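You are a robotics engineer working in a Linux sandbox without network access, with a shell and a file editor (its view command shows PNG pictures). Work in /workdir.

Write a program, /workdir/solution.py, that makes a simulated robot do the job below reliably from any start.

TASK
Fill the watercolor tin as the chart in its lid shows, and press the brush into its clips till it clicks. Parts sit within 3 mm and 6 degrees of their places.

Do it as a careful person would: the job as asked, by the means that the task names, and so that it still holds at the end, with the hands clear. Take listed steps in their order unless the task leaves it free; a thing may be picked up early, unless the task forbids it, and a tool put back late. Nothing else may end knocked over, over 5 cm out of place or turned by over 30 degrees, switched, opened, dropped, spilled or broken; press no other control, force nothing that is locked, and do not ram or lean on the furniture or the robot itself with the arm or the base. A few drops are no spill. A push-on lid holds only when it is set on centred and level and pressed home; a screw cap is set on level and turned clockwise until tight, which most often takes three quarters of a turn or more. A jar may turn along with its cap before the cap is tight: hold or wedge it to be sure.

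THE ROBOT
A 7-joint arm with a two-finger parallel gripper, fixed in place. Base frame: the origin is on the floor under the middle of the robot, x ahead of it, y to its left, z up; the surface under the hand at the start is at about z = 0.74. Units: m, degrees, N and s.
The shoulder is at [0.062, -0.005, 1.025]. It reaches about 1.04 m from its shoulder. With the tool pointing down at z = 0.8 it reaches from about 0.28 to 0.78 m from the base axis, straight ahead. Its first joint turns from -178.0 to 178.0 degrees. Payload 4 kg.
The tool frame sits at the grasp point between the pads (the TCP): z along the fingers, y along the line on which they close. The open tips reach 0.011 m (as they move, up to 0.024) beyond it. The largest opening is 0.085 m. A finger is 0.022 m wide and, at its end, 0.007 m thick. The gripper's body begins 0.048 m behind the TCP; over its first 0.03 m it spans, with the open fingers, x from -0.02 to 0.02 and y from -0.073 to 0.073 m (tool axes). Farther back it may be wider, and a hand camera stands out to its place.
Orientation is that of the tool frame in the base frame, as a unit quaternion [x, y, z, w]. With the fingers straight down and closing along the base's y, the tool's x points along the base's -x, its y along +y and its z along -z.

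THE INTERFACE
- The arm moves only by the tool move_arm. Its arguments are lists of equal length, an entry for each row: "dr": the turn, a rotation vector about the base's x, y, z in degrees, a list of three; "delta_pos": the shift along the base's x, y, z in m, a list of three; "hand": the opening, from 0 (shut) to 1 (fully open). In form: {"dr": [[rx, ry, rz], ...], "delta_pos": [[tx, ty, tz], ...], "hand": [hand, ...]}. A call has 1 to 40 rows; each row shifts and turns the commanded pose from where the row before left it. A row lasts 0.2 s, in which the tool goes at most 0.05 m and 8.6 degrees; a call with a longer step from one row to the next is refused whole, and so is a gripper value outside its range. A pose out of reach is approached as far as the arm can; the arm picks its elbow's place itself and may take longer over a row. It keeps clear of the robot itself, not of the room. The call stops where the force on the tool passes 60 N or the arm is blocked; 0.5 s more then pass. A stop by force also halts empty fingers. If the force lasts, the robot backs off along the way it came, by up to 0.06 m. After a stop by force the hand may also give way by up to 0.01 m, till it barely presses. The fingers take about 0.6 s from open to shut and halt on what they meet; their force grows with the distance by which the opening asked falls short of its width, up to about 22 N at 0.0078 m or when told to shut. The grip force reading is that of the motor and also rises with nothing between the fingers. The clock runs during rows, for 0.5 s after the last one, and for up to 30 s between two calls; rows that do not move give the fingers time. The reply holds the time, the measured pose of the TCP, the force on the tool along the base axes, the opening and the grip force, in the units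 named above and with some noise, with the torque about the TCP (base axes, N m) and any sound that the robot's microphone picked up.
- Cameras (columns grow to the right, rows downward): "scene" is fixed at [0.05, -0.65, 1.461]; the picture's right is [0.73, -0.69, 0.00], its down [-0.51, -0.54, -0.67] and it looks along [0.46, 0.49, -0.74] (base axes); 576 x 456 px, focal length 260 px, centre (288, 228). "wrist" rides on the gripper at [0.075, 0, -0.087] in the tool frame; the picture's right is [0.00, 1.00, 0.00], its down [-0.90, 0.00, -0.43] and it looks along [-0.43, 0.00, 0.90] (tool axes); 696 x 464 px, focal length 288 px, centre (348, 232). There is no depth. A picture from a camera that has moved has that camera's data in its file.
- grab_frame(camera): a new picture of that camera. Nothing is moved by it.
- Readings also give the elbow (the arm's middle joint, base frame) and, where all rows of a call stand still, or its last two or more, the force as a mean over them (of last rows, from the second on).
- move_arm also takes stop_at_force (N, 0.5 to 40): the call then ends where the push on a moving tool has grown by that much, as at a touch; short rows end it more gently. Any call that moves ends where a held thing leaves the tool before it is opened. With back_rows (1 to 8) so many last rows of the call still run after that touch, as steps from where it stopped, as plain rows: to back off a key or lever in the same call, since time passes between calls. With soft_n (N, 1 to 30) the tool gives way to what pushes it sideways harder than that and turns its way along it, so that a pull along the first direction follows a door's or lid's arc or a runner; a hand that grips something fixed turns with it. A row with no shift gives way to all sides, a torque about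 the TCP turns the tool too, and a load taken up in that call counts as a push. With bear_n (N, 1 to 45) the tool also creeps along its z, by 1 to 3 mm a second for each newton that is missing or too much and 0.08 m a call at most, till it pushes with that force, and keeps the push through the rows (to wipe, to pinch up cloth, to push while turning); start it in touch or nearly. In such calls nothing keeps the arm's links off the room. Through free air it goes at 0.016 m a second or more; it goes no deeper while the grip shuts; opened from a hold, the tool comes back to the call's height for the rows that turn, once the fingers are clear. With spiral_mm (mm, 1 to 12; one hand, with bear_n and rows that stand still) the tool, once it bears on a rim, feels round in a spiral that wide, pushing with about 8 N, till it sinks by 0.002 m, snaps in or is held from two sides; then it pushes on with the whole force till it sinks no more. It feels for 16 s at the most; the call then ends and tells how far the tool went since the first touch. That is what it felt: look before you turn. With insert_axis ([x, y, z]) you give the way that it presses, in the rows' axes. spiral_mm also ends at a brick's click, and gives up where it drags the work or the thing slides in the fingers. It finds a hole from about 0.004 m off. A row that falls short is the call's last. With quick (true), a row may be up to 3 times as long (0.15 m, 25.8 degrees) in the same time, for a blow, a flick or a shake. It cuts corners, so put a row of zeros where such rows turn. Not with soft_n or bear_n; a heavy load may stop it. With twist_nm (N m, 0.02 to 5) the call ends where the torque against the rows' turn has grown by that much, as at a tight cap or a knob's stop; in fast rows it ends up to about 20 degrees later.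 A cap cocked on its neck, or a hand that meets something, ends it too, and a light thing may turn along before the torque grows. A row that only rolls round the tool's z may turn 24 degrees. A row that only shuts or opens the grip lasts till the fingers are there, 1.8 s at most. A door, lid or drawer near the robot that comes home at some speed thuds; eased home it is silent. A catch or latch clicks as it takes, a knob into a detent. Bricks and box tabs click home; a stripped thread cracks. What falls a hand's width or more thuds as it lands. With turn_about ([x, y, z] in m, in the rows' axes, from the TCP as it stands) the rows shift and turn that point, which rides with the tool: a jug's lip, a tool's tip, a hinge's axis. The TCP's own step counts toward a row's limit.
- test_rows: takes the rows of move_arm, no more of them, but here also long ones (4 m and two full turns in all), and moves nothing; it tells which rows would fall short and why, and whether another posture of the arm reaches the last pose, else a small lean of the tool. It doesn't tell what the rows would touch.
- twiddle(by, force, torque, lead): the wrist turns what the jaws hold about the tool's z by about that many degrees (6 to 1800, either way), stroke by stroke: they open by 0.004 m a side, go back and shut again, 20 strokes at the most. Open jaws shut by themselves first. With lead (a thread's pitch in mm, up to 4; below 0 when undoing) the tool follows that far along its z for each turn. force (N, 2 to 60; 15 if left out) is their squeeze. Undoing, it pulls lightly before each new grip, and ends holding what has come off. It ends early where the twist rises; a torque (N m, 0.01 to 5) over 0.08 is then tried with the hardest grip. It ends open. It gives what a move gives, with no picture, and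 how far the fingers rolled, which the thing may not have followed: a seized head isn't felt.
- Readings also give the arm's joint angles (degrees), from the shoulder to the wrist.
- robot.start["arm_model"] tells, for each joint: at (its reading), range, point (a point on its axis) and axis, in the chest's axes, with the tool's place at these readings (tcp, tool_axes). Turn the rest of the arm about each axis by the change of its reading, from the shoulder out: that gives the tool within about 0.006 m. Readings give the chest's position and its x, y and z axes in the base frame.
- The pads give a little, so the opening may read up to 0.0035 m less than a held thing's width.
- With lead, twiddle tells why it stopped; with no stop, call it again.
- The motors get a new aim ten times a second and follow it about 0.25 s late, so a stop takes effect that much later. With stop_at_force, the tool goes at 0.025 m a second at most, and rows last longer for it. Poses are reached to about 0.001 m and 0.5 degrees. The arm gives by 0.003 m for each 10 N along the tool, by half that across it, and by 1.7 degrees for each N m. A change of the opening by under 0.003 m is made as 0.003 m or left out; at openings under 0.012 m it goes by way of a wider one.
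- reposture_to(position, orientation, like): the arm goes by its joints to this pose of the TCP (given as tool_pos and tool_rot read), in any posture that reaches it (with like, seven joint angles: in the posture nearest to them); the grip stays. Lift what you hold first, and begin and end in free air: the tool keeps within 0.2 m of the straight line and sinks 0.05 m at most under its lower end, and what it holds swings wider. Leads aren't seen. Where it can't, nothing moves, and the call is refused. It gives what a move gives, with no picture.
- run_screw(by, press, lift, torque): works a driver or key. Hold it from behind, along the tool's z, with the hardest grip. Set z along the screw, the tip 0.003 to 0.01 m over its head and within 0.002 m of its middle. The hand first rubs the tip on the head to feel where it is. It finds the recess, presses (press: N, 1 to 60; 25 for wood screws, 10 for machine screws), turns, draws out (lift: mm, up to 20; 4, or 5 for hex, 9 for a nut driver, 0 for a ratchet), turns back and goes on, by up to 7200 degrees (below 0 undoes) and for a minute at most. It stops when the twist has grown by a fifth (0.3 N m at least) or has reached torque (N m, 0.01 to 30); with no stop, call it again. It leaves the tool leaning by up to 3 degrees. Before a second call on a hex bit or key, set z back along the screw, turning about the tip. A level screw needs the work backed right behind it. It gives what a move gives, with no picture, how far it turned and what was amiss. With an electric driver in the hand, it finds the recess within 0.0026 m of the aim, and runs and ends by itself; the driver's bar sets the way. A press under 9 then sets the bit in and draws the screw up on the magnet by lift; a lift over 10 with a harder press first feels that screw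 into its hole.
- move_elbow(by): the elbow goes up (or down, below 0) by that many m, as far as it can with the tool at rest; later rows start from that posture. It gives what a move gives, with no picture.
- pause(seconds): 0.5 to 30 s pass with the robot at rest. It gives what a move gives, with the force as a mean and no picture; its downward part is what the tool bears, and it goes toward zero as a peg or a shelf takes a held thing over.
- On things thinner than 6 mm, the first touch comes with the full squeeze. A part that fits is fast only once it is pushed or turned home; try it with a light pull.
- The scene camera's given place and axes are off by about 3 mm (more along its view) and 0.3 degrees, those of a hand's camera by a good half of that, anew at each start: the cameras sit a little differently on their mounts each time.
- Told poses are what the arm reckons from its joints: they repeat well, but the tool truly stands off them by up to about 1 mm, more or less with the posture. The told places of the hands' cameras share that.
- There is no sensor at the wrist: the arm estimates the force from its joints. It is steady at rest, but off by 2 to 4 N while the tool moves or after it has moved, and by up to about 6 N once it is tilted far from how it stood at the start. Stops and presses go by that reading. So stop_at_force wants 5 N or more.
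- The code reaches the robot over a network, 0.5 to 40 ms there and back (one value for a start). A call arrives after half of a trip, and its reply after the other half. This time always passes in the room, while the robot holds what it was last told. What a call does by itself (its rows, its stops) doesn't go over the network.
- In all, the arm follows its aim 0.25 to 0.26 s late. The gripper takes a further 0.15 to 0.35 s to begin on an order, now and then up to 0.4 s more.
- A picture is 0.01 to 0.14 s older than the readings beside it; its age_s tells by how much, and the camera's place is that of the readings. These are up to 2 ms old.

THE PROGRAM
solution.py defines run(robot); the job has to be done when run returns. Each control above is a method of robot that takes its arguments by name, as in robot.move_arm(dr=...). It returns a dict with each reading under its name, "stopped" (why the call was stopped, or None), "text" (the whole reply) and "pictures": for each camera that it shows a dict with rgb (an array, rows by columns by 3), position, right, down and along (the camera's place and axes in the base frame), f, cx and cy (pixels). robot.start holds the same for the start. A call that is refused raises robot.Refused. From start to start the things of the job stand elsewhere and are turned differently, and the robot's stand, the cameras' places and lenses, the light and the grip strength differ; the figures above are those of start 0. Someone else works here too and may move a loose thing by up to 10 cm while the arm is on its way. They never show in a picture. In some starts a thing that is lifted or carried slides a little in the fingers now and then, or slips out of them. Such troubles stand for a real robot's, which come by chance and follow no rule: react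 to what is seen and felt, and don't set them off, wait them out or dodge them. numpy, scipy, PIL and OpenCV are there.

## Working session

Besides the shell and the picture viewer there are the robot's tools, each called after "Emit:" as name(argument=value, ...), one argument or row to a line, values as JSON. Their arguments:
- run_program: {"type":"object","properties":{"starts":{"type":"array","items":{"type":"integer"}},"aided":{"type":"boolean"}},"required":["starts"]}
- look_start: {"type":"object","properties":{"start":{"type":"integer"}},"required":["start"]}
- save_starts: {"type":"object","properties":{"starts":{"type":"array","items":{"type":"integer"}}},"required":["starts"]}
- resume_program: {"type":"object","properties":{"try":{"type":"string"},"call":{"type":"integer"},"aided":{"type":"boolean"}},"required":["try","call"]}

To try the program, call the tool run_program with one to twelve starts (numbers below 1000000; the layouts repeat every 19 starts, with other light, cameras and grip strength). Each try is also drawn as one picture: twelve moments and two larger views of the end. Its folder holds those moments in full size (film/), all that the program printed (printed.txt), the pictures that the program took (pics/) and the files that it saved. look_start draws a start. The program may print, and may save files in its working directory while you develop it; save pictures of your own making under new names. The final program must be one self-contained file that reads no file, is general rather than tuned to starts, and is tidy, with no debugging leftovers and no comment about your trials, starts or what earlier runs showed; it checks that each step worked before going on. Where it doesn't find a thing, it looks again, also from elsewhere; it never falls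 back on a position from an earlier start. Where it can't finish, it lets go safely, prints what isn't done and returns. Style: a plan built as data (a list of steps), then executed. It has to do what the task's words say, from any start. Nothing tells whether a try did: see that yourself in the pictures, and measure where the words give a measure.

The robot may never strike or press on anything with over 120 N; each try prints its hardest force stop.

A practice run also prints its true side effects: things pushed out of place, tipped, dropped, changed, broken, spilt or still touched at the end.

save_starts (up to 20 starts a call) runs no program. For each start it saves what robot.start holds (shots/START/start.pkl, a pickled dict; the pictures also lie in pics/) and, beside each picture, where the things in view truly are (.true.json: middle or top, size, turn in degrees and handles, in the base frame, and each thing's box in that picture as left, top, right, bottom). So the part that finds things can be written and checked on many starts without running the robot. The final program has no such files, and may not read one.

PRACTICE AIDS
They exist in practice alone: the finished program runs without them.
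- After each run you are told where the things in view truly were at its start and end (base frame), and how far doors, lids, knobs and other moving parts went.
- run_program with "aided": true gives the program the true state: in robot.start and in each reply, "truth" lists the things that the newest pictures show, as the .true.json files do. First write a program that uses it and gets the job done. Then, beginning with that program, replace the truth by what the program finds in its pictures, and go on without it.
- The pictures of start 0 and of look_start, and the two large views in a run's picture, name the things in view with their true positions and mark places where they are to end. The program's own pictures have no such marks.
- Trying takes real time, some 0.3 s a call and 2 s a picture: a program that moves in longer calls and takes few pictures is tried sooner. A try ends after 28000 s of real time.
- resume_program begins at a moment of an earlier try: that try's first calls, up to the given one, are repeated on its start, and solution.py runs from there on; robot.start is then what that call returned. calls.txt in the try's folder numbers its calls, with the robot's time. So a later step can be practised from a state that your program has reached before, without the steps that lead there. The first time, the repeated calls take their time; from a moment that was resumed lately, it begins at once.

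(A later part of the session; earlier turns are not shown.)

```bash
cd /workdir && wc -l src/*.py && cat build.sh && cat src/1_geometry.py src/2_things.py
```

```text
  141 src/1_geometry.py
  163 src/2_things.py
  145 src/3_vision.py
  218 src/4_finding.py
  158 src/5_arm.py
  215 src/6_table.py
  376 src/7_job.py
 1416 total
#!/bin/bash
cd /workdir
if [ "$1" = clean ]; then cat src/[0-9]*.py > solution.py; else cat src/[0-9]*.py tmp/dev.py > solution.py; [ -n "$1" ] && echo "$1" >> solution.py; fi
python3 -c "import ast;ast.parse(open('solution.py').read())" && wc -l solution.py
"""Fills a watercolor tin as the chart in its lid shows and clicks the brush into its clips.

The wrist camera surveys the table and reads the chart. The job is then built as a list
of steps, one for each part. A step looks at its part from close by, picks it up, measures
the held part and the tin in one picture, lowers the part into its place and checks it.

Lengths are in metres and angles in degrees. Heights of things count from the table top.
"""
import contextlib
import copy
import functools
import itertools
import math
from dataclasses import dataclass, field, replace

import cv2
import numpy as np
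from scipy.ndimage import map_coordinates
from scipy.optimize import linear_sum_assignment
from scipy.spatial.transform import Rotation

MM = 0.001
UP = np.array([0.0, 0.0, 1.0])
TABLE_Z = 0.74


class Setback(Exception):
    """A stage did not work out, so its step has to begin again."""


# ---------------------------------------------------------------- geometry

def wrap(angle, period=360.0):
    return (angle + period / 2) % period - period / 2


def unit(vectors):
    return vectors / np.linalg.norm(vectors, axis=-1, keepdims=True)


def turn(yaw=0.0, pitch=0.0, roll=0.0):
    return Rotation.from_euler("ZYX", [yaw, pitch, roll], degrees=True).as_matrix()


def least_turn(a, b):
    """The smallest rotation that takes the unit vector a to b."""
    axis = np.cross(a, b)
    sine = np.linalg.norm(axis)
    return Rotation.from_rotvec(axis * math.atan2(sine, np.dot(a, b)) / max(sine, 1e-12))


class Pose:
    """A place and a turn; `a @ b` is the pose b given in the frame of a."""

    def __init__(self, p=(0.0, 0.0, 0.0), R=None):
        self.p = np.array(p, float)
        self.R = np.eye(3) if R is None else np.array(R, float)

    def __matmul__(self, other):
        return Pose(self.p + self.R @ other.p, self.R @ other.R)

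    def inverse(self):
        return Pose(-self.p @ self.R, self.R.T)

    def carry(self, points):
        return np.asarray(points) @ self.R.T + self.p

    def local(self, points):
        return (np.asarray(points) - self.p) @ self.R

    def shifted(self, shift):
        return Pose(self.p + shift, self.R)

    def turn_to(self, other):
        return Rotation.from_matrix(other.R @ self.R.T).as_rotvec(degrees=True)

    @property
    def yaw(self):
        return math.degrees(math.atan2(self.R[1, 0], self.R[0, 0]))

    @property
    def tilt(self):
        return math.degrees(math.acos(min(1.0, abs(self.R[2, 2]))))


def flat(x, y, z, yaw=0.0):
    return Pose((x, y, z), turn(yaw))


def apart(a, b):
    """The level distance of two poses."""
    return float(np.linalg.norm(a.p[:2] - b.p[:2]))


def grid(xs, ys, zs):
    return np.array(list(itertools.product(xs, ys, zs)), float)


@dataclass
class Box:
    """A block that stands on its pose."""
    pose: Pose
    size: tuple

    def corners(self, margin=0.0):
        x, y, z = self.size
        x, y = x / 2 + margin, y / 2 + margin
        return self.pose.carry(grid((-x, x), (-y, y), (0.0, z + margin)))

    def distance(self, points):
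        local = self.pose.local(points)
        local[..., :2] = np.abs(local[..., :2])
        over = local - np.multiply(self.size, (0.5, 0.5, 1.0))
        return np.linalg.norm(np.maximum(over, 0), axis=-1) + np.minimum(over.max(axis=-1), 0)


# An outline is an array of edges, each a point and a direction. Seen from the camera,
# the brighter side of an edge lies to its left.

def stroke(a, b, count, span=0.8):
    a, b = np.array(a, float), np.array(b, float)
    along = 0.5 + span / 2 * np.linspace(-1, 1, count)[:, None]
    return np.stack([a + along * (b - a), np.tile((b - a) / np.linalg.norm(b - a), (count, 1))], 1)


def rectangle(x, y, z, length, width, count, span=0.75):
    corners = [(x + i * length / 2, y + j * width / 2, z)
               for i, j in ((1, -1), (1, 1), (-1, 1), (-1, -1))]
    return np.concatenate([stroke(corners[k - 1], corners[k], count, span) for k in range(4)])


def circle(x, y, z, radius, count):
    angle = (np.arange(count) + 0.5) * 2 * np.pi / count
    cos, sin, zero = np.cos(angle), np.sin(angle), np.zeros(count)
    return np.stack([np.c_[x + radius * cos, y + radius * sin, zero + z], np.c_[-sin, cos, zero]], 1)


def dark_inside(outline):
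    return outline * np.array([1.0, -1.0])[:, None]


# ---------------------------------------------------------------- the hand

FULL_OPENING = 0.085
FINGER_WIDTH = 0.022
FINGER_THICKNESS = 0.007
PAD_LENGTH = 0.0375
CAMERA_MOUNT = Pose((0.0753, 0.0, -0.0882), np.array(
    [[0.0, -0.9026, -0.4304], [1.0, 0.0, 0.0], [0.0, -0.4304, 0.9026]]))


def tip_reach(gap):
    """How far the finger tips stand beyond the TCP; they swing on links as they close."""
    return math.sqrt(0.0575 ** 2 - (gap / 2 - 0.0055) ** 2) - 0.033


def hand_blocks(gap):
    """The pads, fingers, links and body as blocks: x from, to, y from, to, z from, to."""
    half, tip = gap / 2, tip_reach(gap)
    side = [(-0.011, 0.011, half, half + FINGER_THICKNESS, tip - PAD_LENGTH, tip),
            (-0.008, 0.008, half + 0.005, half + 0.017, tip - 0.045, tip - 0.012),
            (-0.015, 0.015, half + 0.003, half + 0.030, tip - 0.062, tip - 0.042),
            (-0.018, 0.018, 0.012, half + 0.032, -0.070, tip - 0.050)]
    mirrored = [(x0, x1, -y1, -y0, z0, z1) for x0, x1, y0, y1, z0, z1 in side]
    return side + mirrored + [(-0.020, 0.020, -0.073, 0.073, -0.078, -0.052)]


def pad_outline(gap):
    """The edges along which the pads stand dark against the table."""
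    tip, edge, rounding = tip_reach(gap), FINGER_WIDTH / 2, 0.004
    inner, outer, root = gap / 2 + 0.00064, gap / 2 + FINGER_THICKNESS, tip - PAD_LENGTH - 0.0004
    pad = np.concatenate([
        stroke((edge, inner, tip - rounding), (edge, outer, tip - rounding), 8, 0.5),
        stroke((-edge, inner, tip), (edge, inner, tip), 10, 0.55),
        stroke((-edge, inner, root), (-edge, inner, tip), 16, 0.75),
        stroke((-edge, inner + 0.004, root), (-edge, inner, root), 4, 0.5)])
    return np.concatenate([pad, dark_inside(pad * (1, -1, 1))])


# ---------------------------------------------------------------- the things of the job
# The tin's x runs along the rows toward the cup, its y toward the hinge. Each part's
# frame lies as the tin's when the part is in its place; the jaws close along its y.

TRAY_Z, FLOOR_Z, CHART_Z, CLIP_Z = 0.0123, 0.0053, 0.004, 0.012
TRAY_SIZE = (0.2817, 0.1394)
TIN_SIZE = (0.286, 0.144)
LID_Y = 0.146
COLUMNS_X = [-0.118 + 0.035 * k for k in range(6)]
ROW_Y, END_X, BRUSH_X = 0.041, 0.111, -0.0303
SWATCH_SIZE = (0.0279, 0.034)
SWATCHES = [(x, y) for y in (0.1839, 0.1183) for x in COLUMNS_X]
PAN_RIM = 0.0015
PAINT = grid(np.linspace(-0.008, 0.008, 5), np.linspace(-0.013, 0.013, 7), [0.015])
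HANDLE = (-0.0905, 0.0502)
BRISTLES_X = 0.0686
SPONGE_ROUNDING = (0.0015, 0.005)    # of its upper and its lower edges


def pan_outline(view, pose):
    """Both edges of the white rim. From afar blur widens it, and white paint merges with it."""
    rim = max(PAN_RIM, 2.5 * np.linalg.norm(view.camera.p - pose.p) / view.focal)
    outer, middle, inner, paint = (rectangle(0, 0, 0.015, 0.0246 + extra, 0.0366 + extra, 10)
                                   for extra in (rim, 0, -rim, -0.006))
    middle, paint = pose.carry(middle[:, 0]), pose.carry(paint[:, 0])
    if rim > PAN_RIM and np.median(view.read("white", middle) - view.read("white", paint)) < 0.03:
        if np.ptp(view.colour(paint)) < 0.35:
            return {"white": outer}
    return {"white": np.concatenate([outer, dark_inside(inner)])}


def cup_outline(view, pose):
    outer, inner = circle(0, 0, 0.018, 0.018, 40), circle(0, 0, 0.018, 0.015, 40)
    return {"white": np.concatenate([outer, dark_inside(inner)])}


def sponge_outline(view, pose):
    """A rounded block: its silhouette, and the creases where a dark side shows below the top.

    The jaws squash it, so between them only its two free ends count.
    """
    sides, (upper, lower) = np.array([0.036, 0.030]), SPONGE_ROUNDING
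    across = np.abs(view.tool.R[:, 1] @ pose.R[:, :2]).argmax()
    edges = rectangle(0, 0, 0, *np.where(np.arange(2) == across, np.minimum(sides, view.gap), sides), 10)
    points, along = edges[(np.abs(edges[:, 1, across]) > 0.5) | (view.gap > sides[across])].swapaxes(0, 1)
    camera, outward = pose.local(view.camera.p), np.cross(along, UP)
    facing = np.sum(outward * unit(camera - points), axis=1, keepdims=True)
    top, foot = points + 0.018 * UP - upper * (outward + UP), points + lower * (UP - outward)
    aside = unit(np.cross(along, camera - top))
    rim, crease = np.where(facing > 0, foot + lower * aside, top + upper * aside), top + upper * unit(outward + UP)
    return {"gold": np.stack([rim, along], 1), "white": np.stack([crease, along], 1)[facing[:, 0] > 0.12]}


def brush_outline(view, pose):
    """The sides and ends of the red handle, and the root of the bristles beyond the ferrule."""
    _, y, z = pose.local(view.camera.p) - (0.0, 0.0, 0.005)
    facing = Pose((0.0, 0.0, 0.005), turn(roll=math.degrees(math.atan2(-y, z))))
    butt, ferrule = HANDLE
    edges = [stroke((butt + 0.011, -0.0048, 0), (ferrule, -0.0048, 0), 20, 0.95),
             stroke((ferrule, 0.0048, 0), (butt + 0.011, 0.0048, 0), 20, 0.95),
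             stroke((butt, 0.002, 0.0018), (butt, -0.002, 0.0018), 6, 0.5),
             stroke((ferrule, -0.003, 0.0046), (ferrule, 0.003, 0.0046), 8),
             stroke((BRISTLES_X, 0.003, 0.004), (BRISTLES_X, -0.003, 0.004), 6)]
    edges = np.concatenate(edges)
    return {"red": np.stack([facing.carry(edges[:, 0]), edges[:, 1] @ facing.R.T], 1)}


@dataclass(frozen=True)
class Kind:
    name: str
    size: tuple
    squeeze: float      # how much less than its width the jaws are asked to open
    tips_at: float      # the height of the finger tips over its foot in a grip
    outline: object     # gives, for a view and a pose, the edges that each channel of the picture shows


PAN = Kind("pan", (0.026, 0.038, 0.015), 0.038, 0.0065, pan_outline)
SPONGE = Kind("sponge", (0.036, 0.030, 0.018), 0.013, 0.0075, sponge_outline)
CUP = Kind("cup", (0.036, 0.036, 0.018), 0.004, 0.0075, cup_outline)
BRUSH = Kind("brush", (0.180, 0.010, 0.010), 0.010, 0.0025, brush_outline)


@dataclass(eq=False)
class Sighting:
    kind: Kind
    pose: Pose
    quality: float = 1.0
    colours: list = field(default_factory=list)
    mottle: float = 0.0
    stray: bool = False     # it lies on the tin, not on the table

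    def unlike(self, swatch):
        return np.percentile([mismatch(colour, swatch) for colour in self.colours], 30)

    @property
    def middle(self):
        return self.pose.carry((0.0, 0.0, self.kind.size[2] / 2))

    @property
    def box(self):
        return Box(self.pose, self.kind.size)


def tin_outline(view, pose):
    wells = [rectangle(x, y, TRAY_Z, 0.029, 0.041, 4) for x in COLUMNS_X for y in (ROW_Y, -ROW_Y)]
    wells += [rectangle(END_X, -ROW_Y, TRAY_Z, 0.039, 0.033, 4), circle(END_X, ROW_Y, TRAY_Z, 0.0196, 16)]
    swatches = [rectangle(x, y, CHART_Z, *SWATCH_SIZE, 3) for x, y in SWATCHES]
    tray = rectangle(0, 0, TRAY_Z, *TRAY_SIZE, 40, 0.95)
    return {"white": np.concatenate([tray, dark_inside(np.concatenate(wells + swatches))])}


def tin_box(tin):
    """The tin with its open lid."""
    return Box(tin @ Pose((0, LID_Y / 2, 0)), (TIN_SIZE[0], TIN_SIZE[1] + LID_Y, TRAY_Z))


def tin_blocks(tin):
    """The tray, the lid's floor and its three outer walls."""
    (length, width), wall = TIN_SIZE, 0.004
    blocks = [(0, 0, length, width + wall, TRAY_Z), (0, LID_Y, length, width, CHART_Z),
              (0, LID_Y + (width - wall) / 2, length, wall, TRAY_Z)]
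    blocks += [(side * (length - wall) / 2, LID_Y, wall, width, TRAY_Z) for side in (1, -1)]
    return [Box(tin @ Pose((x, y, 0)), size) for x, y, *size in blocks]
```

```bash
cd /workdir && cat src/3_vision.py src/4_finding.py
```

```text
# ---------------------------------------------------------------- pictures

@dataclass
class Calibration:
    correction: Pose    # the camera's true pose in its told one
    grey: np.ndarray    # the colour that the table has in the pictures


class View:
    """A picture of the wrist camera with the camera's corrected pose; the table's colour reads 1."""

    def __init__(self, picture, tool, gap, calibration):
        self.gap = gap
        axes = np.column_stack([picture["right"], picture["down"], picture["along"]])
        self.tool = Pose(tool.p, Rotation.from_matrix(axes @ CAMERA_MOUNT.R.T).as_matrix())
        self.camera = self.tool @ CAMERA_MOUNT @ calibration.correction
        self.focal = picture["f"]
        self.centre = np.array([picture["cx"], picture["cy"]]) - 0.5
        self.hidden = np.ones(picture["rgb"].shape[:2], np.uint8)
        self.hidden[2:-2, 2:-2] = 0
        self.rgb = (np.asarray(picture["rgb"]) / calibration.grey).astype(np.float32)
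        red, green, blue = cv2.split(cv2.GaussianBlur(self.rgb, (0, 0), 0.7))
        self.channels = {
            "white": np.log((np.minimum(np.minimum(red, green), blue) + (red + green + blue) / 3) / 2 + 0.25),
            "gold": np.minimum(red, green) - blue,
            "yellow": (np.minimum(red, green) - blue) / (red + 0.3),
            "red": (red - np.maximum(green, blue)) / (red + 0.3)}

    def without(self, bodies):
        """The same view with some convex bodies, each given by its corners, blanked out."""
        view = copy.copy(self)
        view.hidden = self.hidden.copy()
        for corners in bodies:
            hull = cv2.convexHull(np.round(self.project(corners)).astype(np.int32))
            cv2.fillConvexPoly(view.hidden, hull, 1)
            cv2.polylines(view.hidden, [hull], True, 1, 5)
        return view

    def without_hand(self):
        return self.without(self.tool.carry(grid(block[:2], block[2:4], block[4:]))
                            for block in hand_blocks(self.gap))

    def moved(self, motion):
        view = copy.copy(self)
        view.camera = motion @ self.camera
        return view

    def project(self, points):
        local = self.camera.local(points)
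        return local[..., :2] / np.maximum(local[..., 2:], 0.01) * self.focal + self.centre

    def sees(self, points):
        return sample(self.hidden, self.project(points), order=0, outside=1) == 0

    def read(self, channel, points):
        return sample(self.channels[channel], self.project(points))

    def colour(self, points):
        pixels = self.project(points)
        return np.median([sample(self.rgb[..., k], pixels) for k in range(3)], axis=1)

    def from_above(self, image, plane, size, pitch):
        """The image laid out on a plane (column along x, row along y), and where it is seen."""
        camera = self.camera
        lens = np.array([[self.focal, 0, self.centre[0]], [0, self.focal, self.centre[1]], [0, 0, 1]])
        corner = plane.carry([-(size[0] - 1) / 2 * pitch, -(size[1] - 1) / 2 * pitch, 0])
        mapping = lens @ camera.R.T @ np.column_stack([plane.R[:, :2] * pitch, corner - camera.p])
        laid = cv2.warpPerspective(image, mapping, size, flags=cv2.INTER_LINEAR | cv2.WARP_INVERSE_MAP)
        seen = cv2.warpPerspective(1 - self.hidden, mapping, size,
                                   flags=cv2.INTER_NEAREST | cv2.WARP_INVERSE_MAP)
        ahead = np.add.outer(mapping[2, 1] * np.arange(size[1]), mapping[2, 0] * np.arange(size[0]))
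        return laid, (seen > 0) & (ahead + mapping[2, 2] > 0.03)

    def ground(self):
        """A square of the table around what the picture shows: its middle and its width."""
        height = self.camera.p[2] - TABLE_Z
        ray = self.camera.R @ (0.0, -0.2, 1.0)
        return self.camera.p + ray * height / max(-ray[2], 0.5), min(0.8, 2.6 * height)


def sample(image, pixels, order=1, outside=0):
    return map_coordinates(image, [pixels[..., 1], pixels[..., 0]], order=order,
                           cval=outside, prefilter=False)


def on_plane(plane, size, pitch, column, row):
    return plane.carry([(column - (size[0] - 1) / 2) * pitch, (row - (size[1] - 1) / 2) * pitch, 0])


# ---------------------------------------------------------------- fitting outlines

def match_edges(view, channel, outline, pose, reach):
    """Looks up to `reach` pixels across each visible edge for the step in the picture.

    Gives the edges' points, their normals in the picture, the pixels found and which were found.
    """
    points = pose.carry(outline[:, 0])
    pixels = view.project(points)
    along = view.project(points + 1e-4 * outline[:, 1] @ pose.R.T) - pixels
    along /= np.linalg.norm(along, axis=1, keepdims=True) + 1e-12
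    across = np.c_[along[:, 1], -along[:, 0]]
    steps = np.arange(-reach - 0.75, reach + 0.76, 0.25)
    probes = pixels[:, None] + steps[:, None] * across[:, None]
    visible = sample(view.hidden, probes[:, ::4], order=0, outside=1).max(axis=1, initial=0) == 0
    probes, along, across, pixels = probes[visible], along[visible], across[visible], pixels[visible]
    profile = np.mean([sample(view.channels[channel], probes + k * along[:, None], order=3)
                       for k in (-1.5, 0.0, 1.5)], axis=0)
    slope = profile[:, 4:] - profile[:, :-4]
    before, here, after = slope[:, :-2], slope[:, 1:-1], slope[:, 2:]
    peaks = (here > before) & (here >= after) & (here > 0.02)
    offsets = steps[3:-3] + 0.125 * (after - before) / np.maximum(2 * here - before - after, 1e-9)
    score = np.where(peaks, np.sqrt(np.abs(here)) * np.exp(-(steps[3:-3] / reach) ** 2), 0)
    best = np.arange(len(score)), score.argmax(axis=1)
    return outline[visible, 0], across, pixels + offsets[best][:, None] * across, peaks.any(axis=1)


def fit(views, outline, guess, spread, reaches=(5, 3, 2, 2), bloom=0.3):
    """Moves a pose till its outline lies on the edges of the views.

    `spread` tells how far the guess may be off along its own axes: three lengths in mm and
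    three angles. `bloom` tells by how many pixels bright areas may look wider than they are.
    Gives the pose and the share of the visible outline that was found.
    """
    stiffness = 1 / np.r_[np.multiply(spread[:3], MM), np.radians(spread[3:]), bloom] ** 2
    change, pose, misses = np.zeros(7), guess, np.empty(0)
    for reach in reaches:
        matches = [(view, *match_edges(view, channel, edges, pose, reach))
                   for view in views for channel, edges in outline(view, pose).items()]
        for _ in range(4):
            normal, pull, misses = np.diag(stiffness), -stiffness * change, []
            for view, points, across, pixels, found in matches:
                world = pose.carry(points)
                local = view.camera.local(world)
                miss = np.where(found, ((pixels - view.project(world)) * across).sum(axis=1) - change[6], np.inf)
                slant = -(across * local[:, :2]).sum(axis=1) / local[:, 2]
                shift = np.c_[across, slant] @ view.camera.R.T @ guess.R * view.focal / local[:, 2:]
                slopes = np.c_[shift, np.cross((world - pose.p) @ guess.R, shift), np.ones(len(world))]
                weight = 1 / (1 + (miss / (0.3 * reach)) ** 2)
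                normal = normal + slopes.T @ (slopes * weight[:, None])
                pull = pull + slopes.T @ (weight * np.where(found, miss, 0))
                misses.append(miss)
            change += np.linalg.solve(normal, pull)
            pose = guess @ Pose(change[:3], Rotation.from_rotvec(change[3:6]).as_matrix())
        misses = np.concatenate(misses)
    return pose, float(np.mean(np.abs(misses) < 0.9)) if len(misses) >= 16 else 0.0


# ---------------------------------------------------------------- finding things

MAP_PLANE, MAP_SIZE, MAP_PITCH = flat(0.62, 0.08, TABLE_Z + 0.006), (280, 540), 0.003
MISMATCH_LIMIT = 0.35


def calibrate(shots):
    """Takes the table's colour, and the camera's seat from where the open pads appear."""
    still = np.median([picture["rgb"] for picture, _, _ in shots], axis=0)
    grey = np.median(still[:len(still) // 2], axis=(0, 1)) + 1
    picture, tool, gap = shots[0]
    view = View({**picture, "rgb": still}, tool, gap, Calibration(Pose(), grey))
    hand, quality = fit([view], lambda *_: {"white": pad_outline(gap)}, view.tool,
                        (3, 3, 3, 0.25, 0.25, 0.25), (9, 6, 4, 2, 2), bloom=0.001)
    correction = view.camera.inverse() @ view.tool @ hand.inverse() @ view.camera
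    return Calibration(correction if quality > 0.6 else Pose(), grey)


def table_map(views):
    """The table's brightness from above, the median of the views; the bare top reads 0."""
    layers = []
    for view in views:
        laid, seen = view.from_above(view.channels["white"], MAP_PLANE, MAP_SIZE, MAP_PITCH)
        layers.append(np.ma.masked_array(laid - math.log(1.25), ~seen))
    return np.ma.median(np.ma.stack(layers), axis=0).filled(0).astype(np.float32)


def paint(image, plane, pitch, box, value):
    """Fills a box's footprint in an image that lies on a plane."""
    cells = plane.local(box.corners())[:, :2] / pitch + (np.array(image.shape[::-1]) - 1) / 2
    cv2.fillConvexPoly(image, cv2.convexHull(np.round(cells * 16).astype(np.int32)), value, shift=4)


def find_tin(views, brightness):
    """Matches a sketch of the open tin to the table's map, then fits its edges."""
    patches = [(0, LID_Y / 2, TIN_SIZE[0] + 0.004, TIN_SIZE[1] + LID_Y + 0.004, -0.5),
               (0, 0, *TRAY_SIZE, 0.2), (0, LID_Y, 0.268, 0.126, 0.5)]
    patches += [(x, y, *SWATCH_SIZE, -0.2) for x, y in SWATCHES]
    smooth, size, matches = cv2.GaussianBlur(brightness, (0, 0), 1.5), (141, 141), []
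    for yaw in range(0, 360, 4):
        sketch, tin = np.zeros(size, np.float32), flat(0, 0, 0, yaw) @ Pose((0, -LID_Y / 2, 0))
        for x, y, length, width, value in patches:
            paint(sketch, Pose(), MAP_PITCH, Box(tin @ Pose((x, y, 0)), (length, width, 0)), value)
        scores = cv2.matchTemplate(np.pad(smooth, size[0] // 2), sketch, cv2.TM_CCOEFF)
        _, score, _, cell = cv2.minMaxLoc(scores)
        middle = on_plane(MAP_PLANE, MAP_SIZE, MAP_PITCH, *cell)
        matches.append((score, tin.shifted((middle[0], middle[1], TABLE_Z))))
    guess = max(matches, key=lambda match: match[0])[1]
    return fit(views, tin_outline, guess, (8, 8, 1, 0.2, 0.2, 3), (8, 6, 4, 3, 2))


def find_card(brightness, tin):
    """For each cell of the map, its distance to the white instruction card or to what lies behind it."""
    levels = np.clip(brightness * 100 + 128, 0, 255).astype(np.uint8)
    lid = tin_box(tin)
    paint(levels, MAP_PLANE, MAP_PITCH, Box(lid.pose, np.add(lid.size, 0.012)), 118)
    bright = (levels > cv2.medianBlur(levels, 41) + 14.0) & (brightness > 0.1)
    _, labels, stats, _ = cv2.connectedComponentsWithStats(bright.astype(np.uint8))
    wide = bright & (stats[labels, cv2.CC_STAT_HEIGHT] * MAP_PITCH > 0.1)
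    wide[:, :MAP_SIZE[0] // 2] = False
    behind = np.maximum.accumulate(wide, axis=1)
    return cv2.distanceTransform((~behind).astype(np.uint8), cv2.DIST_L2, 5) * MAP_PITCH


def rim_guesses(view, kind):
    """Where a white rim of the kind's size stands out on all four sides."""
    middle, width = view.ground()
    halves, run, stride = ((16, 16), 8, 45) if kind is CUP else ((12, 18), 18, 7.5)
    size, peaks = (int(width / MM),) * 2, []
    for yaw in np.arange(0, 90, stride):
        plane = flat(middle[0], middle[1], TABLE_Z + kind.size[2], yaw)
        laid, seen = view.from_above(view.channels["white"], plane, size, MM)
        laid[~seen] = 30
        crest = (laid + 2 * cv2.dilate(laid, np.ones((3, 3)))) / 3
        lines = [(cv2.blur(laid, shape), cv2.blur(crest, shape)) for shape in ((1, run), (run, 1))]
        for quarter in (0, 90):
            steps, ridges = [], []
            for axis, (line, top), half in zip((1, 0), lines, halves[::-1] if quarter else halves):
                for sign in (1, -1):
                    on = np.roll(top, sign * half, axis)
                    within, near, far = (np.roll(line, sign * (half + k), axis) for k in (-3, 3, 6))
                    steps.append(np.where(on < 1, on - np.maximum(near, far - 0.1), -1))
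                    ridges.append(np.clip(on - within, 0, 0.3))
            step = np.min(steps, axis=0)
            score = np.where(step > 0.12, step + np.mean(ridges, axis=0), 0).astype(np.float32)
            rows, columns = np.nonzero((score > 0) & (score >= cv2.dilate(score, np.ones((15, 15)))))
            peaks += [(score[r, c], flat(*on_plane(plane, size, MM, c, r)[:2], TABLE_Z, yaw + quarter))
                      for r, c in zip(rows, columns)]
    guesses = []
    for _, pose in sorted(peaks, key=lambda peak: -peak[0]):
        if all(apart(pose, other) > 0.012 for other in guesses):
            guesses.append(pose)
    return guesses


def patches(view, mask, z):
    """The patches of a mask laid out at a height: middle, long and short side in mm, and turn."""
    middle, width = view.ground()
    plane, size = flat(middle[0], middle[1], z), (int(width / MM),) * 2
    laid, seen = view.from_above(mask.astype(np.float32), plane, size, MM)
    _, labels, stats, _ = cv2.connectedComponentsWithStats(((laid > 0.5) & seen).astype(np.uint8), connectivity=4)
    for label, (left, top, across, down, area) in enumerate(stats):
        if label and 200 < area < 4000:
            cells = np.argwhere(labels[top:top + down, left:left + across] == label)[:, ::-1] + (left, top)
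            cell, sides, yaw = cv2.minAreaRect(cells.astype(np.float32))
            x, y, _ = on_plane(plane, size, MM, *cell)
            yield x, y, max(sides), min(sides), yaw + 90 * (sides[1] > sides[0])


def sponge_guesses(view):
    """Where a yellow patch has about the sponge's size."""
    return [flat(x, y, TABLE_Z, yaw + k) for level in (0.09, 0.25)
            for x, y, long, short, yaw in patches(view, view.channels["yellow"] > level, TABLE_Z + 0.012)
            if 32 < long < 65 and 26 < short < 55 for k in range(0, 180, 30)]


def brush_guesses(view):
    """Where a red patch is long and thin. On its rest the brush lies raised."""
    z, handle = TABLE_Z + 0.014, Pose((-np.mean(HANDLE), 0, -0.005))
    return [flat(x, y, z, yaw + flip) @ handle for level in (0.09, 0.25)
            for x, y, long, short, yaw in patches(view, view.channels["red"] > level, z)
            if 120 < long < 195 and 5 < short < 18 for flip in (0, 180)]


def paint_guesses(view):
    """Where an even patch has about the size of a pan's paint; this needs no dark ground."""
    smooth = cv2.GaussianBlur(view.rgb, (0, 0), 0.8)
    rough = cv2.morphologyEx(smooth, cv2.MORPH_GRADIENT, np.ones((3, 3))).mean(axis=2)
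    return [flat(x, y, TABLE_Z, yaw + 90) for level in (2, 4)
            for x, y, long, short, yaw in patches(view, rough < level * np.median(rough), TABLE_Z + 0.015)
            if 24 < long < 42 and 13 < short < 28]


GUESSERS = {PAN: lambda view: rim_guesses(view, PAN), CUP: lambda view: rim_guesses(view, CUP),
            SPONGE: sponge_guesses, BRUSH: brush_guesses}


def examine(views, kind, guess, spread, reaches=(4, 3, 2, 2)):
    """Fits a part near a guess and takes its colour."""
    pose, quality = fit(views, kind.outline, guess, spread, reaches)
    top = pose.carry(PAINT)
    views = [view for view in views if view.sees(top).all()] or views
    return Sighting(kind, pose, quality, [view.colour(top) for view in views],
                    min(np.std(view.read("white", top)) for view in views))


def plausible(views, seen):
    """A pan is filled with even paint, the sponge is yellow, and a brush has brown bristles at its tip."""
    def yellow(points):
        return max(np.median(view.read("yellow", seen.pose.carry(points))) for view in views)

    if seen.kind is PAN:
        return seen.quality > (0.4 if seen.mottle < 0.11 else 0.7)
    if seen.kind is SPONGE:
        return seen.quality > 0.6 and yellow(PAINT) > 0.08
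    if seen.kind is BRUSH:
        return seen.quality > 0.65 and yellow(grid(np.linspace(0.070, 0.082, 7), [0], [0.005])) > 0.1
    return seen.quality > 0.55


def distinct(sightings):
    """The best sighting of each spot."""
    kept = []
    for seen in sorted(sightings, key=lambda s: -s.quality):
        if all(apart(seen.pose, other.pose) > 0.02 for other in kept):
            kept.append(seen)
    return kept


def find_parts(view, wanted):
    """The parts that lie on the table at the spots for which `wanted` holds."""
    sightings = [examine([view], kind, guess, (3, 3, 0.7, 0.5, 0.5, 8))
                 for kind, guesser in GUESSERS.items() for guess in guesser(view) if wanted(guess.p)]
    return distinct([seen for seen in sightings if plausible([view], seen)])


def find_strays(views, kind, swatch, wanted):
    """The parts of a kind and colour that may lie raised and askew; several views together tell how."""
    sightings, tried = [], []
    for view in views:
        lowered = view.moved(Pose(-UP * TRAY_Z))
        for guess in GUESSERS[kind](lowered) + (paint_guesses(lowered) if kind is PAN else []):
            guess = guess.shifted(UP * TRAY_Z)
            if kind is PAN and mismatch(view.colour(guess.carry(PAINT)), swatch) > MISMATCH_LIMIT:
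                continue
            ray = view.camera.p - guess.carry((0, 0, kind.size[2]))
            for rise in (-0.008, 0.0, 0.008):
                start = guess.shifted(ray * rise / ray[2])
                if wanted(start.p) and all(np.linalg.norm(start.p - other.p) > 0.003
                                           or np.linalg.norm(start.turn_to(other)) > 8 for other in tried):
                    tried.append(start)
                    sightings.append(examine(views, kind, start, (4, 4, 4, 10, 10, 10), (7, 5, 4, 3, 2, 2)))
    return [seen for seen in sightings if seen.quality > 0.68 and plausible(views, seen) and wanted(seen.pose.p)
            and seen.pose.p[2] > TABLE_Z - 0.002 and (kind is not PAN or seen.unlike(swatch) < MISMATCH_LIMIT)]


def read_chart(views, tin):
    """The colours of the swatches, or None if one of them is in no view."""
    colours = []
    for x, y in SWATCHES:
        patch = tin.carry(grid(np.linspace(-0.008, 0.008, 5) + x, np.linspace(-0.01, 0.01, 5) + y, [CHART_Z]))
        readings = [view.colour(patch) for view in views if view.sees(patch).all()]
        if not readings:
            return None
        colours.append(np.median(readings, axis=0))
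    return colours


def mismatch(colour, swatch):
    """How unlike a swatch a pan's paint is. Gloss pales it; shade darkens it and makes it more vivid."""
    glossy = [(swatch ** 2.2 + gloss ** 2.2) ** (1 / 2.2) for gloss in np.linspace(0, 0.7, 8)]
    deepest = min(2.2, swatch.max() / (np.ptp(swatch) + 1e-6))
    vivid = [swatch.max() - k * (swatch.max() - swatch) for k in np.linspace(1, deepest, 5)]
    light = np.linspace(0.58, 1.12, 10)[:, None]
    misses = np.linalg.norm(light[..., None] * np.array(glossy + vivid) - colour, axis=-1)
    return float((misses + 0.6 * np.maximum(0.88 - light, 0)).min())
```

```bash
cd /workdir && cat src/5_arm.py src/6_table.py
```

```text
# ---------------------------------------------------------------- the arm

SHOULDER = np.array([0.062, -0.005, 1.025])
WRIST_LENGTH = 0.3095
WRIST_REACH = 0.716
TWIST_LIMIT = 150
TOUCH_N = 6


def hand_turn(yaw, pitch=0.0, roll=0.0):
    """Fingers down and the camera's side toward `yaw`; a pitch swings the fingers to that side."""
    return turn(yaw, -pitch, 180 + roll)


def to_polar(pose):
    """Radius, bearing and height about the shoulder, the hand's twist, and its lean as two angles."""
    x, y, _ = pose.p - SHOULDER
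    bearing = math.degrees(math.atan2(y, x))
    axes = turn(-bearing) @ pose.R
    lean = least_turn(-UP, axes[:, 2])
    twist = Pose(R=lean.as_matrix().T @ axes).yaw
    return np.r_[math.hypot(x, y), bearing, pose.p[2], twist, lean.as_rotvec(degrees=True)[:2]]


def from_polar(polar):
    radius, bearing, z, twist, *lean = polar
    place = SHOULDER * (1, 1, 0) + turn(bearing) @ (radius, 0.0, z)
    lean = Rotation.from_rotvec([*lean, 0.0], degrees=True).as_matrix()
    return Pose(place, turn(bearing) @ lean @ hand_turn(twist))


def reachable(tool):
    wrist = tool.p - WRIST_LENGTH * tool.R[:, 2]
    return np.linalg.norm(wrist - SHOULDER) <= WRIST_REACH and abs(to_polar(tool)[3]) <= TWIST_LIMIT


def in_rows(pose_at, stride):
    """Cuts a path, given as a function from 0 to 1, into rows that are short enough."""
    for count in itertools.count(1):
        poses = [pose_at(k / count) for k in range(count + 1)]
        if all(np.linalg.norm(b.p - a.p) <= stride and np.linalg.norm(a.turn_to(b)) <= 8
               for a, b in zip(poses, poses[1:])):
            return poses[1:]


def swing(stops, stride):
    """The rows that swing the tool round the shoulder through some polar poses."""
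    return [pose for a, b in zip(stops, stops[1:])
            for pose in in_rows(lambda share: from_polar(a + share * (b - a)), stride)]


def between(a, b, share):
    spin = Rotation.from_rotvec(share * a.turn_to(b), degrees=True).as_matrix()
    return Pose(a.p + share * (b.p - a.p), spin @ a.R)


class Arm:
    """Moves the tool, and keeps track of the pose that it was last told to take."""

    def __init__(self, robot):
        self.robot = robot
        self.heard = ""
        self._read(robot.start)
        self.aim = self.pose
        self.opening = min(self.gap, FULL_OPENING)

    def _read(self, reply):
        self.pose = Pose(reply["tool_pos"], Rotation.from_quat(reply["tool_rot"]).as_matrix())
        self.gap = reply["finger_gap"]
        self.holds = self.gap > 0.004 and reply["grasp_force"] > 0.7
        self.push = reply["force"][2]
        self.joints = reply["joint angles"]
        self.stopped = reply["stopped"]
        self.heard += str(reply.get("heard") or "")

    def _order(self, control, goal, **arguments):
        try:
            self._read(control(**arguments))
        except self.robot.Refused as refusal:
            raise Setback(f"the robot refused: {refusal}") from refusal
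        self.aim = self.pose if self.stopped else goal

    def _send(self, poses, **options):
        for first in range(0, len(poses), 40):
            path = [self.aim] + poses[first:first + 40]
            rows = list(zip(path, path[1:]))
            self._order(self.robot.move_arm, path[-1],
                        dr=[a.turn_to(b).tolist() for a, b in rows],
                        delta_pos=[(b.p - a.p).tolist() for a, b in rows],
                        hand=[self.opening / FULL_OPENING] * len(rows), **options)
            if self.stopped:
                break

    def reposture(self, goal):
        """Goes to a pose with the elbow up and all joints far from their limits."""
        _, bearing, _, twist, *_ = to_polar(goal).tolist()
        self._order(self.robot.reposture_to, goal, position=goal.p.tolist(),
                    orientation=Rotation.from_matrix(goal.R).as_quat().tolist(),
                    like=[bearing, 20.0, 0.0, 100.0, 0.0, 55.0, twist])

    def polar(self):
        polar, last_joint = to_polar(self.aim), self.joints[6]
        polar[3] = last_joint + wrap(polar[3] - last_joint)
        return polar

    def follow(self, poses):
        """Goes through free air."""
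        self._send(poses + poses[-1:])
        if self.stopped:
            raise Setback(f"the arm was stopped: {self.stopped}")
        if np.linalg.norm(self.pose.p - self.aim.p) > 0.008 or np.linalg.norm(self.pose.turn_to(self.aim)) > 4:
            self.aim = self.pose
            raise Setback("the arm fell short")

    def line(self, goal, stride=0.025):
        self.follow(in_rows(lambda share: between(self.aim, goal, share), stride))

    def rise(self, height):
        self.line(self.aim.shifted(UP * height))

    def settle(self, goal, tolerance=0.0003):
        """Goes to a pose close by, and trims away what the arm is off."""
        self.line(goal)
        for _ in range(5):
            shift, spin = goal.p - self.pose.p, self.pose.turn_to(goal)
            if np.linalg.norm(shift[:2]) < tolerance and abs(shift[2]) < 0.0007 and np.linalg.norm(spin) < 0.7:
                break
            trim = Rotation.from_rotvec(0.6 * spin, degrees=True).as_matrix()
            self.follow([Pose(self.aim.p + 0.55 * shift, trim @ self.aim.R)])
            self.aim = goal

    def lower(self, z):
        """Goes down to a height, or till it touches something. Tells how far above it ended."""
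        start = self.aim
        goal = start.shifted(UP * (z - start.p[2]))
        self._send(in_rows(lambda share: between(start, goal, share), 0.004), stop_at_force=TOUCH_N)
        return self.pose.p[2] - z

    def press(self, depth):
        """Bears down on what it touches; the arm gives, so the force grows with the depth."""
        self._send([self.aim.shifted(-UP * depth)])

    def grip(self, opening):
        self.opening = min(max(opening, 0.0), FULL_OPENING)
        self._send([self.aim])

    def clasp(self, opening):
        """Closes on a part, and gives a soft one time to settle between the pads."""
        self.grip(opening)
        for _ in range(4):
            self._send([self.aim] * 3)
            if not self.stopped:
                break

    def picture(self):
        return self.robot.grab_frame(camera="wrist")["pictures"]["wrist"], self.pose, self.gap


# ---------------------------------------------------------------- the plan

@dataclass(eq=False)
class Step:
    """One part and the place in the tin where it belongs."""
    name: str
    kind: Kind
    place: Pose
    swatch: np.ndarray = None
    trouble: str = ""


def build_plan(chart):
    """The chart shows the tray as it lies in the lid: its far row is the row at the hinge."""
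    plan = []
    for ((x, y), swatch), number in zip(zip(SWATCHES, chart), itertools.cycle(range(1, 7))):
        row, row_y = ("hinge", ROW_Y) if y > LID_Y else ("front", -ROW_Y)
        plan.append(Step(f"pan {number} of the {row} row", PAN, Pose((x, row_y, FLOOR_Z)), swatch))
    return plan + [Step("the sponge", SPONGE, Pose((END_X, -ROW_Y, FLOOR_Z))),
                   Step("the cup", CUP, Pose((END_X, ROW_Y, FLOOR_Z))),
                   Step("the brush", BRUSH, Pose((BRUSH_X, 0.0, CLIP_Z)))]


# ---------------------------------------------------------------- what lies on the table

SAFE_RADIUS = 0.58
CARRY_Z = 0.033
ARM_POINTS = np.concatenate([grid((0.06, 0.10), (-0.045, 0.0, 0.045), (-0.13, -0.075))] + [
    circle(0, 0, z, 0.047, 8)[:, 0] for z in np.linspace(-0.31, -0.10, 6)])


@functools.lru_cache
def hand_points(gap):
    blocks = [grid(np.linspace(x0, x1, 7), np.linspace(y0, y1, 3), np.linspace(z0, z1, 4))
              for x0, x1, y0, y1, z0, z1 in hand_blocks(gap)]
    return np.concatenate(blocks + [ARM_POINTS])


@dataclass
class Grasp:
    """A way to take a part: turns in degrees, lengths in metres."""
    side: float     # from the part's x to the camera's side of the hand
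    pitch: float
    roll: float
    slide: float    # off the part's middle, along the pads
    higher: float
    margin: float   # between each open pad and the part

    def width(self, kind):
        if kind is CUP:
            return kind.size[1]
        return float(np.abs(turn(self.side)[:, 1]) @ kind.size)

    def opening(self, kind):
        return round(self.width(kind) + 2 * self.margin, 3)

    def fits_tin(self, kind):
        """Whether the part can go straight into its place when it is held so."""
        square = kind is CUP or self.side % 180 == 0
        return square and abs(self.pitch) <= 10 and (kind is BRUSH or self.roll == 0)

    def cost(self, kind):
        skew = 0 if kind is CUP else abs(wrap(self.side, 90))
        return (10 * (not self.fits_tin(kind)) + 0.12 * abs(self.pitch) + 0.25 * abs(self.roll) + 0.2 * skew
                + (0.3 * abs(self.slide) + 0.5 * self.higher - 0.4 * self.margin) / MM)

    def tool(self, seen):
        kind, width = seen.kind, self.width(seen.kind)
        axes = hand_turn(seen.pose.yaw + self.side, self.pitch, self.roll)
        if kind is BRUSH:
            hold = np.array([self.slide, 0.0, tip_reach(width) - kind.size[2] / 2 + kind.tips_at - self.higher])
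            return Pose(seen.middle - axes @ hold, axes)
        hold = axes @ (self.slide, 0.0, tip_reach(width) - 0.005)
        sink = max(-(grid((-0.011, 0.011), (-gap / 2 - 0.007, gap / 2 + 0.007), [tip_reach(gap)]) @ axes[2]).min()
                   for gap in (width, self.opening(kind)))
        tips = kind.tips_at if abs(self.pitch) <= 10 and self.roll == 0 else 0.003
        z = seen.middle[2] - kind.size[2] / 2 + tips + self.higher + sink
        return Pose((*(seen.middle - hold)[:2], z), axes)


def grasps(kind):
    if kind is BRUSH:
        turns = itertools.product((0, 180), (0, 6, -6), (0, 8, -8, 16, -16, 24, -24, 32, -32))
    else:
        sides = range(0, 360, 15) if kind is CUP else [
            side + skew for side in (0, 90, 180, 270) for skew in (0, 10, -10, 20, -20)]
        turns = itertools.product(sides, (0, 5, -5, 10, -10, *range(16, 62, 5)), (0, 6, -6))
    return [Grasp(*angles, slide, higher, margin) for angles in turns for slide in (0, 0.005, -0.005)
            for higher in (0, 0.003) for margin in (0.006, 0.0035)]


class Table:
    """What has been seen on the table, and where that leaves room for the hand."""

    def __init__(self, tin, card, plan):
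        self.tin, self.card, self.plan = tin, card, plan
        self.seated = []
        self.loose = []

    def note(self, sightings):
        """Takes in new sightings; a part that lies where it lay keeps its earlier colours."""
        for seen in sightings:
            for old in self.loose:
                if old.kind is seen.kind and apart(old.pose, seen.pose) < 0.012:
                    seen.colours += old.colours
            self.loose = [old for old in self.loose if apart(old.pose, seen.pose) > 0.02] + [seen]

    def forget(self, seen):
        self.loose = [other for other in self.loose if other is not seen]

    def part_for(self, step):
        """The loose part that belongs to a step, if one has been seen."""
        parts = [seen for seen in self.loose if seen.kind is step.kind]
        if step.kind is not PAN or not parts:
            return max(parts, key=lambda seen: seen.quality, default=None)
        steps = [other for other in self.plan if other.kind is PAN]
        costs = np.array([[seen.unlike(other.swatch) for seen in parts] for other in steps])
        costs[costs > costs.min(axis=0) + 0.15] = MISMATCH_LIMIT
        costs[[other in self.seated for other in steps]] = MISMATCH_LIMIT
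        for row, column in zip(*linear_sum_assignment(np.minimum(costs, MISMATCH_LIMIT))):
            if steps[row] is step and costs[row, column] < MISMATCH_LIMIT:
                return parts[column]
        return None

    def seated_boxes(self):
        return [Box(self.tin @ step.place, step.kind.size) for step in self.seated]

    def obstacles(self, near, without=None):
        boxes = tin_blocks(self.tin) + self.seated_boxes()
        for seen in self.loose:
            if seen is not without:
                boxes.append(Box(seen.pose, (0.18, 0.03, 0.01)) if seen.kind is BRUSH else seen.box)
        return [box for box in boxes if box.distance(near) < 0.2]

    def card_room(self, points):
        cells = MAP_PLANE.local(points)[..., :2].reshape(-1, 2) / MAP_PITCH + (np.array(MAP_SIZE) - 1) / 2
        return float(sample(self.card, cells, outside=1.0).min())

    def room(self, tool, gap, boxes):
        """How far the hand stays from the boxes and, with a wide margin, from the card."""
        points = tool.carry(hand_points(gap))
        low = points[points[:, 2] < TABLE_Z + 0.045]
        return min([box.distance(low).min() for box in boxes if len(low)] + [self.card_room(points) - 0.012])

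    def choose_grasp(self, step, seen):
        """The plainest grasp that the arm reaches with room to spare, else the roomiest one."""
        kind, boxes = seen.kind, self.obstacles(seen.middle, without=seen)
        bearing = to_polar(seen.pose)[1]

        @functools.cache
        def side_cost(side):
            slope = math.degrees(abs(turn(seen.pose.yaw + side)[:, 1] @ seen.pose.R[:, 2]))
            return 0.008 * abs(wrap(seen.pose.yaw + side - bearing)) + 0.7 * max(slope - 5, 0)

        best, best_room = None, -0.001
        for grasp in sorted(grasps(kind), key=lambda way: way.cost(kind) + side_cost(way.side)):
            tool = grasp.tool(seen)
            if reachable(tool) and (kind is not BRUSH or self.placings(step, held_by(tool, seen))):
                room = min(self.room(tool, gap, boxes) for gap in (grasp.opening(kind), round(grasp.width(kind), 3)))
                if room >= 0.002:
                    return grasp
                if room > best_room:
                    best, best_room = grasp, room
        if best is None:
            raise Setback("the hand finds no room at it")
        return best

    def placings(self, step, held):
        """The ways round in which the held part can go into its place, the handiest first."""
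        ways = []
        for flip in (0,) if step.kind is BRUSH else (0, 180):
            place = step.place @ flat(0, 0, 0, flip)
            tool = self.tin @ place @ held.inverse()
            square = abs(held.R[1, 1]) > 0.97 and tool.tilt < 16 and abs(held.p[0]) < 0.013
            if (square or step.kind is BRUSH) and reachable(tool) and self.card_room(tool.carry(ARM_POINTS)) > 0.012:
                ways.append((abs(to_polar(tool)[3]), place))
        return [place for _, place in sorted(ways, key=lambda way: way[0])]

    def free_spot(self, tool, held):
        """The tool's pose for setting the held part down, level and within easy reach."""
        polar, spots = to_polar(tool), []
        for radius, bearing in itertools.product(np.arange(0.36, 0.69, 0.02), range(-48, 49, 3)):
            part = from_polar(np.r_[radius, bearing, polar[2:]]) @ held
            spot = flat(part.p[0], part.p[1], TABLE_Z, part.yaw)
            goal, boxes = spot @ held.inverse(), self.obstacles(spot.p)
            if abs(spot.p[1]) < 0.39 and reachable(goal) and self.card_room(spot.p) > 0.12:
                room = min([box.distance(spot.p) - 0.035 for box in boxes] + [self.room(goal, 0.056, boxes)])
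                spots.append((min(room, 0.015) * 40 - apart(goal, tool), goal))
        if not spots:
            raise Setback("there is no room to set it down")
        return max(spots, key=lambda spot: spot[0])[1]

    def route(self, start, goal, stride):
        """Swings straight to the goal where that keeps clear of the card, else draws the hand in first."""
        end = to_polar(goal)
        path = swing([start, end], stride)
        reach = np.r_[ARM_POINTS, grid([-0.09, 0.0], [-0.075, 0.075], [0.0])]
        room = [self.card_room(pose.carry(reach)) for pose in [from_polar(start)] + path]
        stretch = max(np.linalg.norm(pose.carry((0, 0, -WRIST_LENGTH)) - SHOULDER) for pose in path)
        if min(room) >= min(0.04, room[0], room[-1]) - 0.003 and stretch < WRIST_REACH + 0.008:
            return path
        z = max(start[2], end[2]) + 0.02
        inner = [np.array([min(stop[0], SAFE_RADIUS), stop[1], z, stop[3], 0.0, 0.0]) for stop in (start, end)]
        return swing([start, *inner, end], stride)


def held_by(tool, seen):
    """The part's pose in the tool's frame once the jaws have squared and centred it."""
    axes = least_turn(UP, seen.pose.R[:, 2]).as_matrix() @ turn(tool.yaw) if seen.kind is CUP else seen.pose.R
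    axes, middle = tool.R.T @ axes, tool.local(seen.middle) * (1, 0, 1)
    across = axes[:, np.abs(axes[1, :2]).argmax()]
    axes = least_turn(across, (0.0, np.sign(across[1]), 0.0)).as_matrix() @ axes
    return Pose(middle - axes[:, 2] * seen.kind.size[2] / 2, axes)
```

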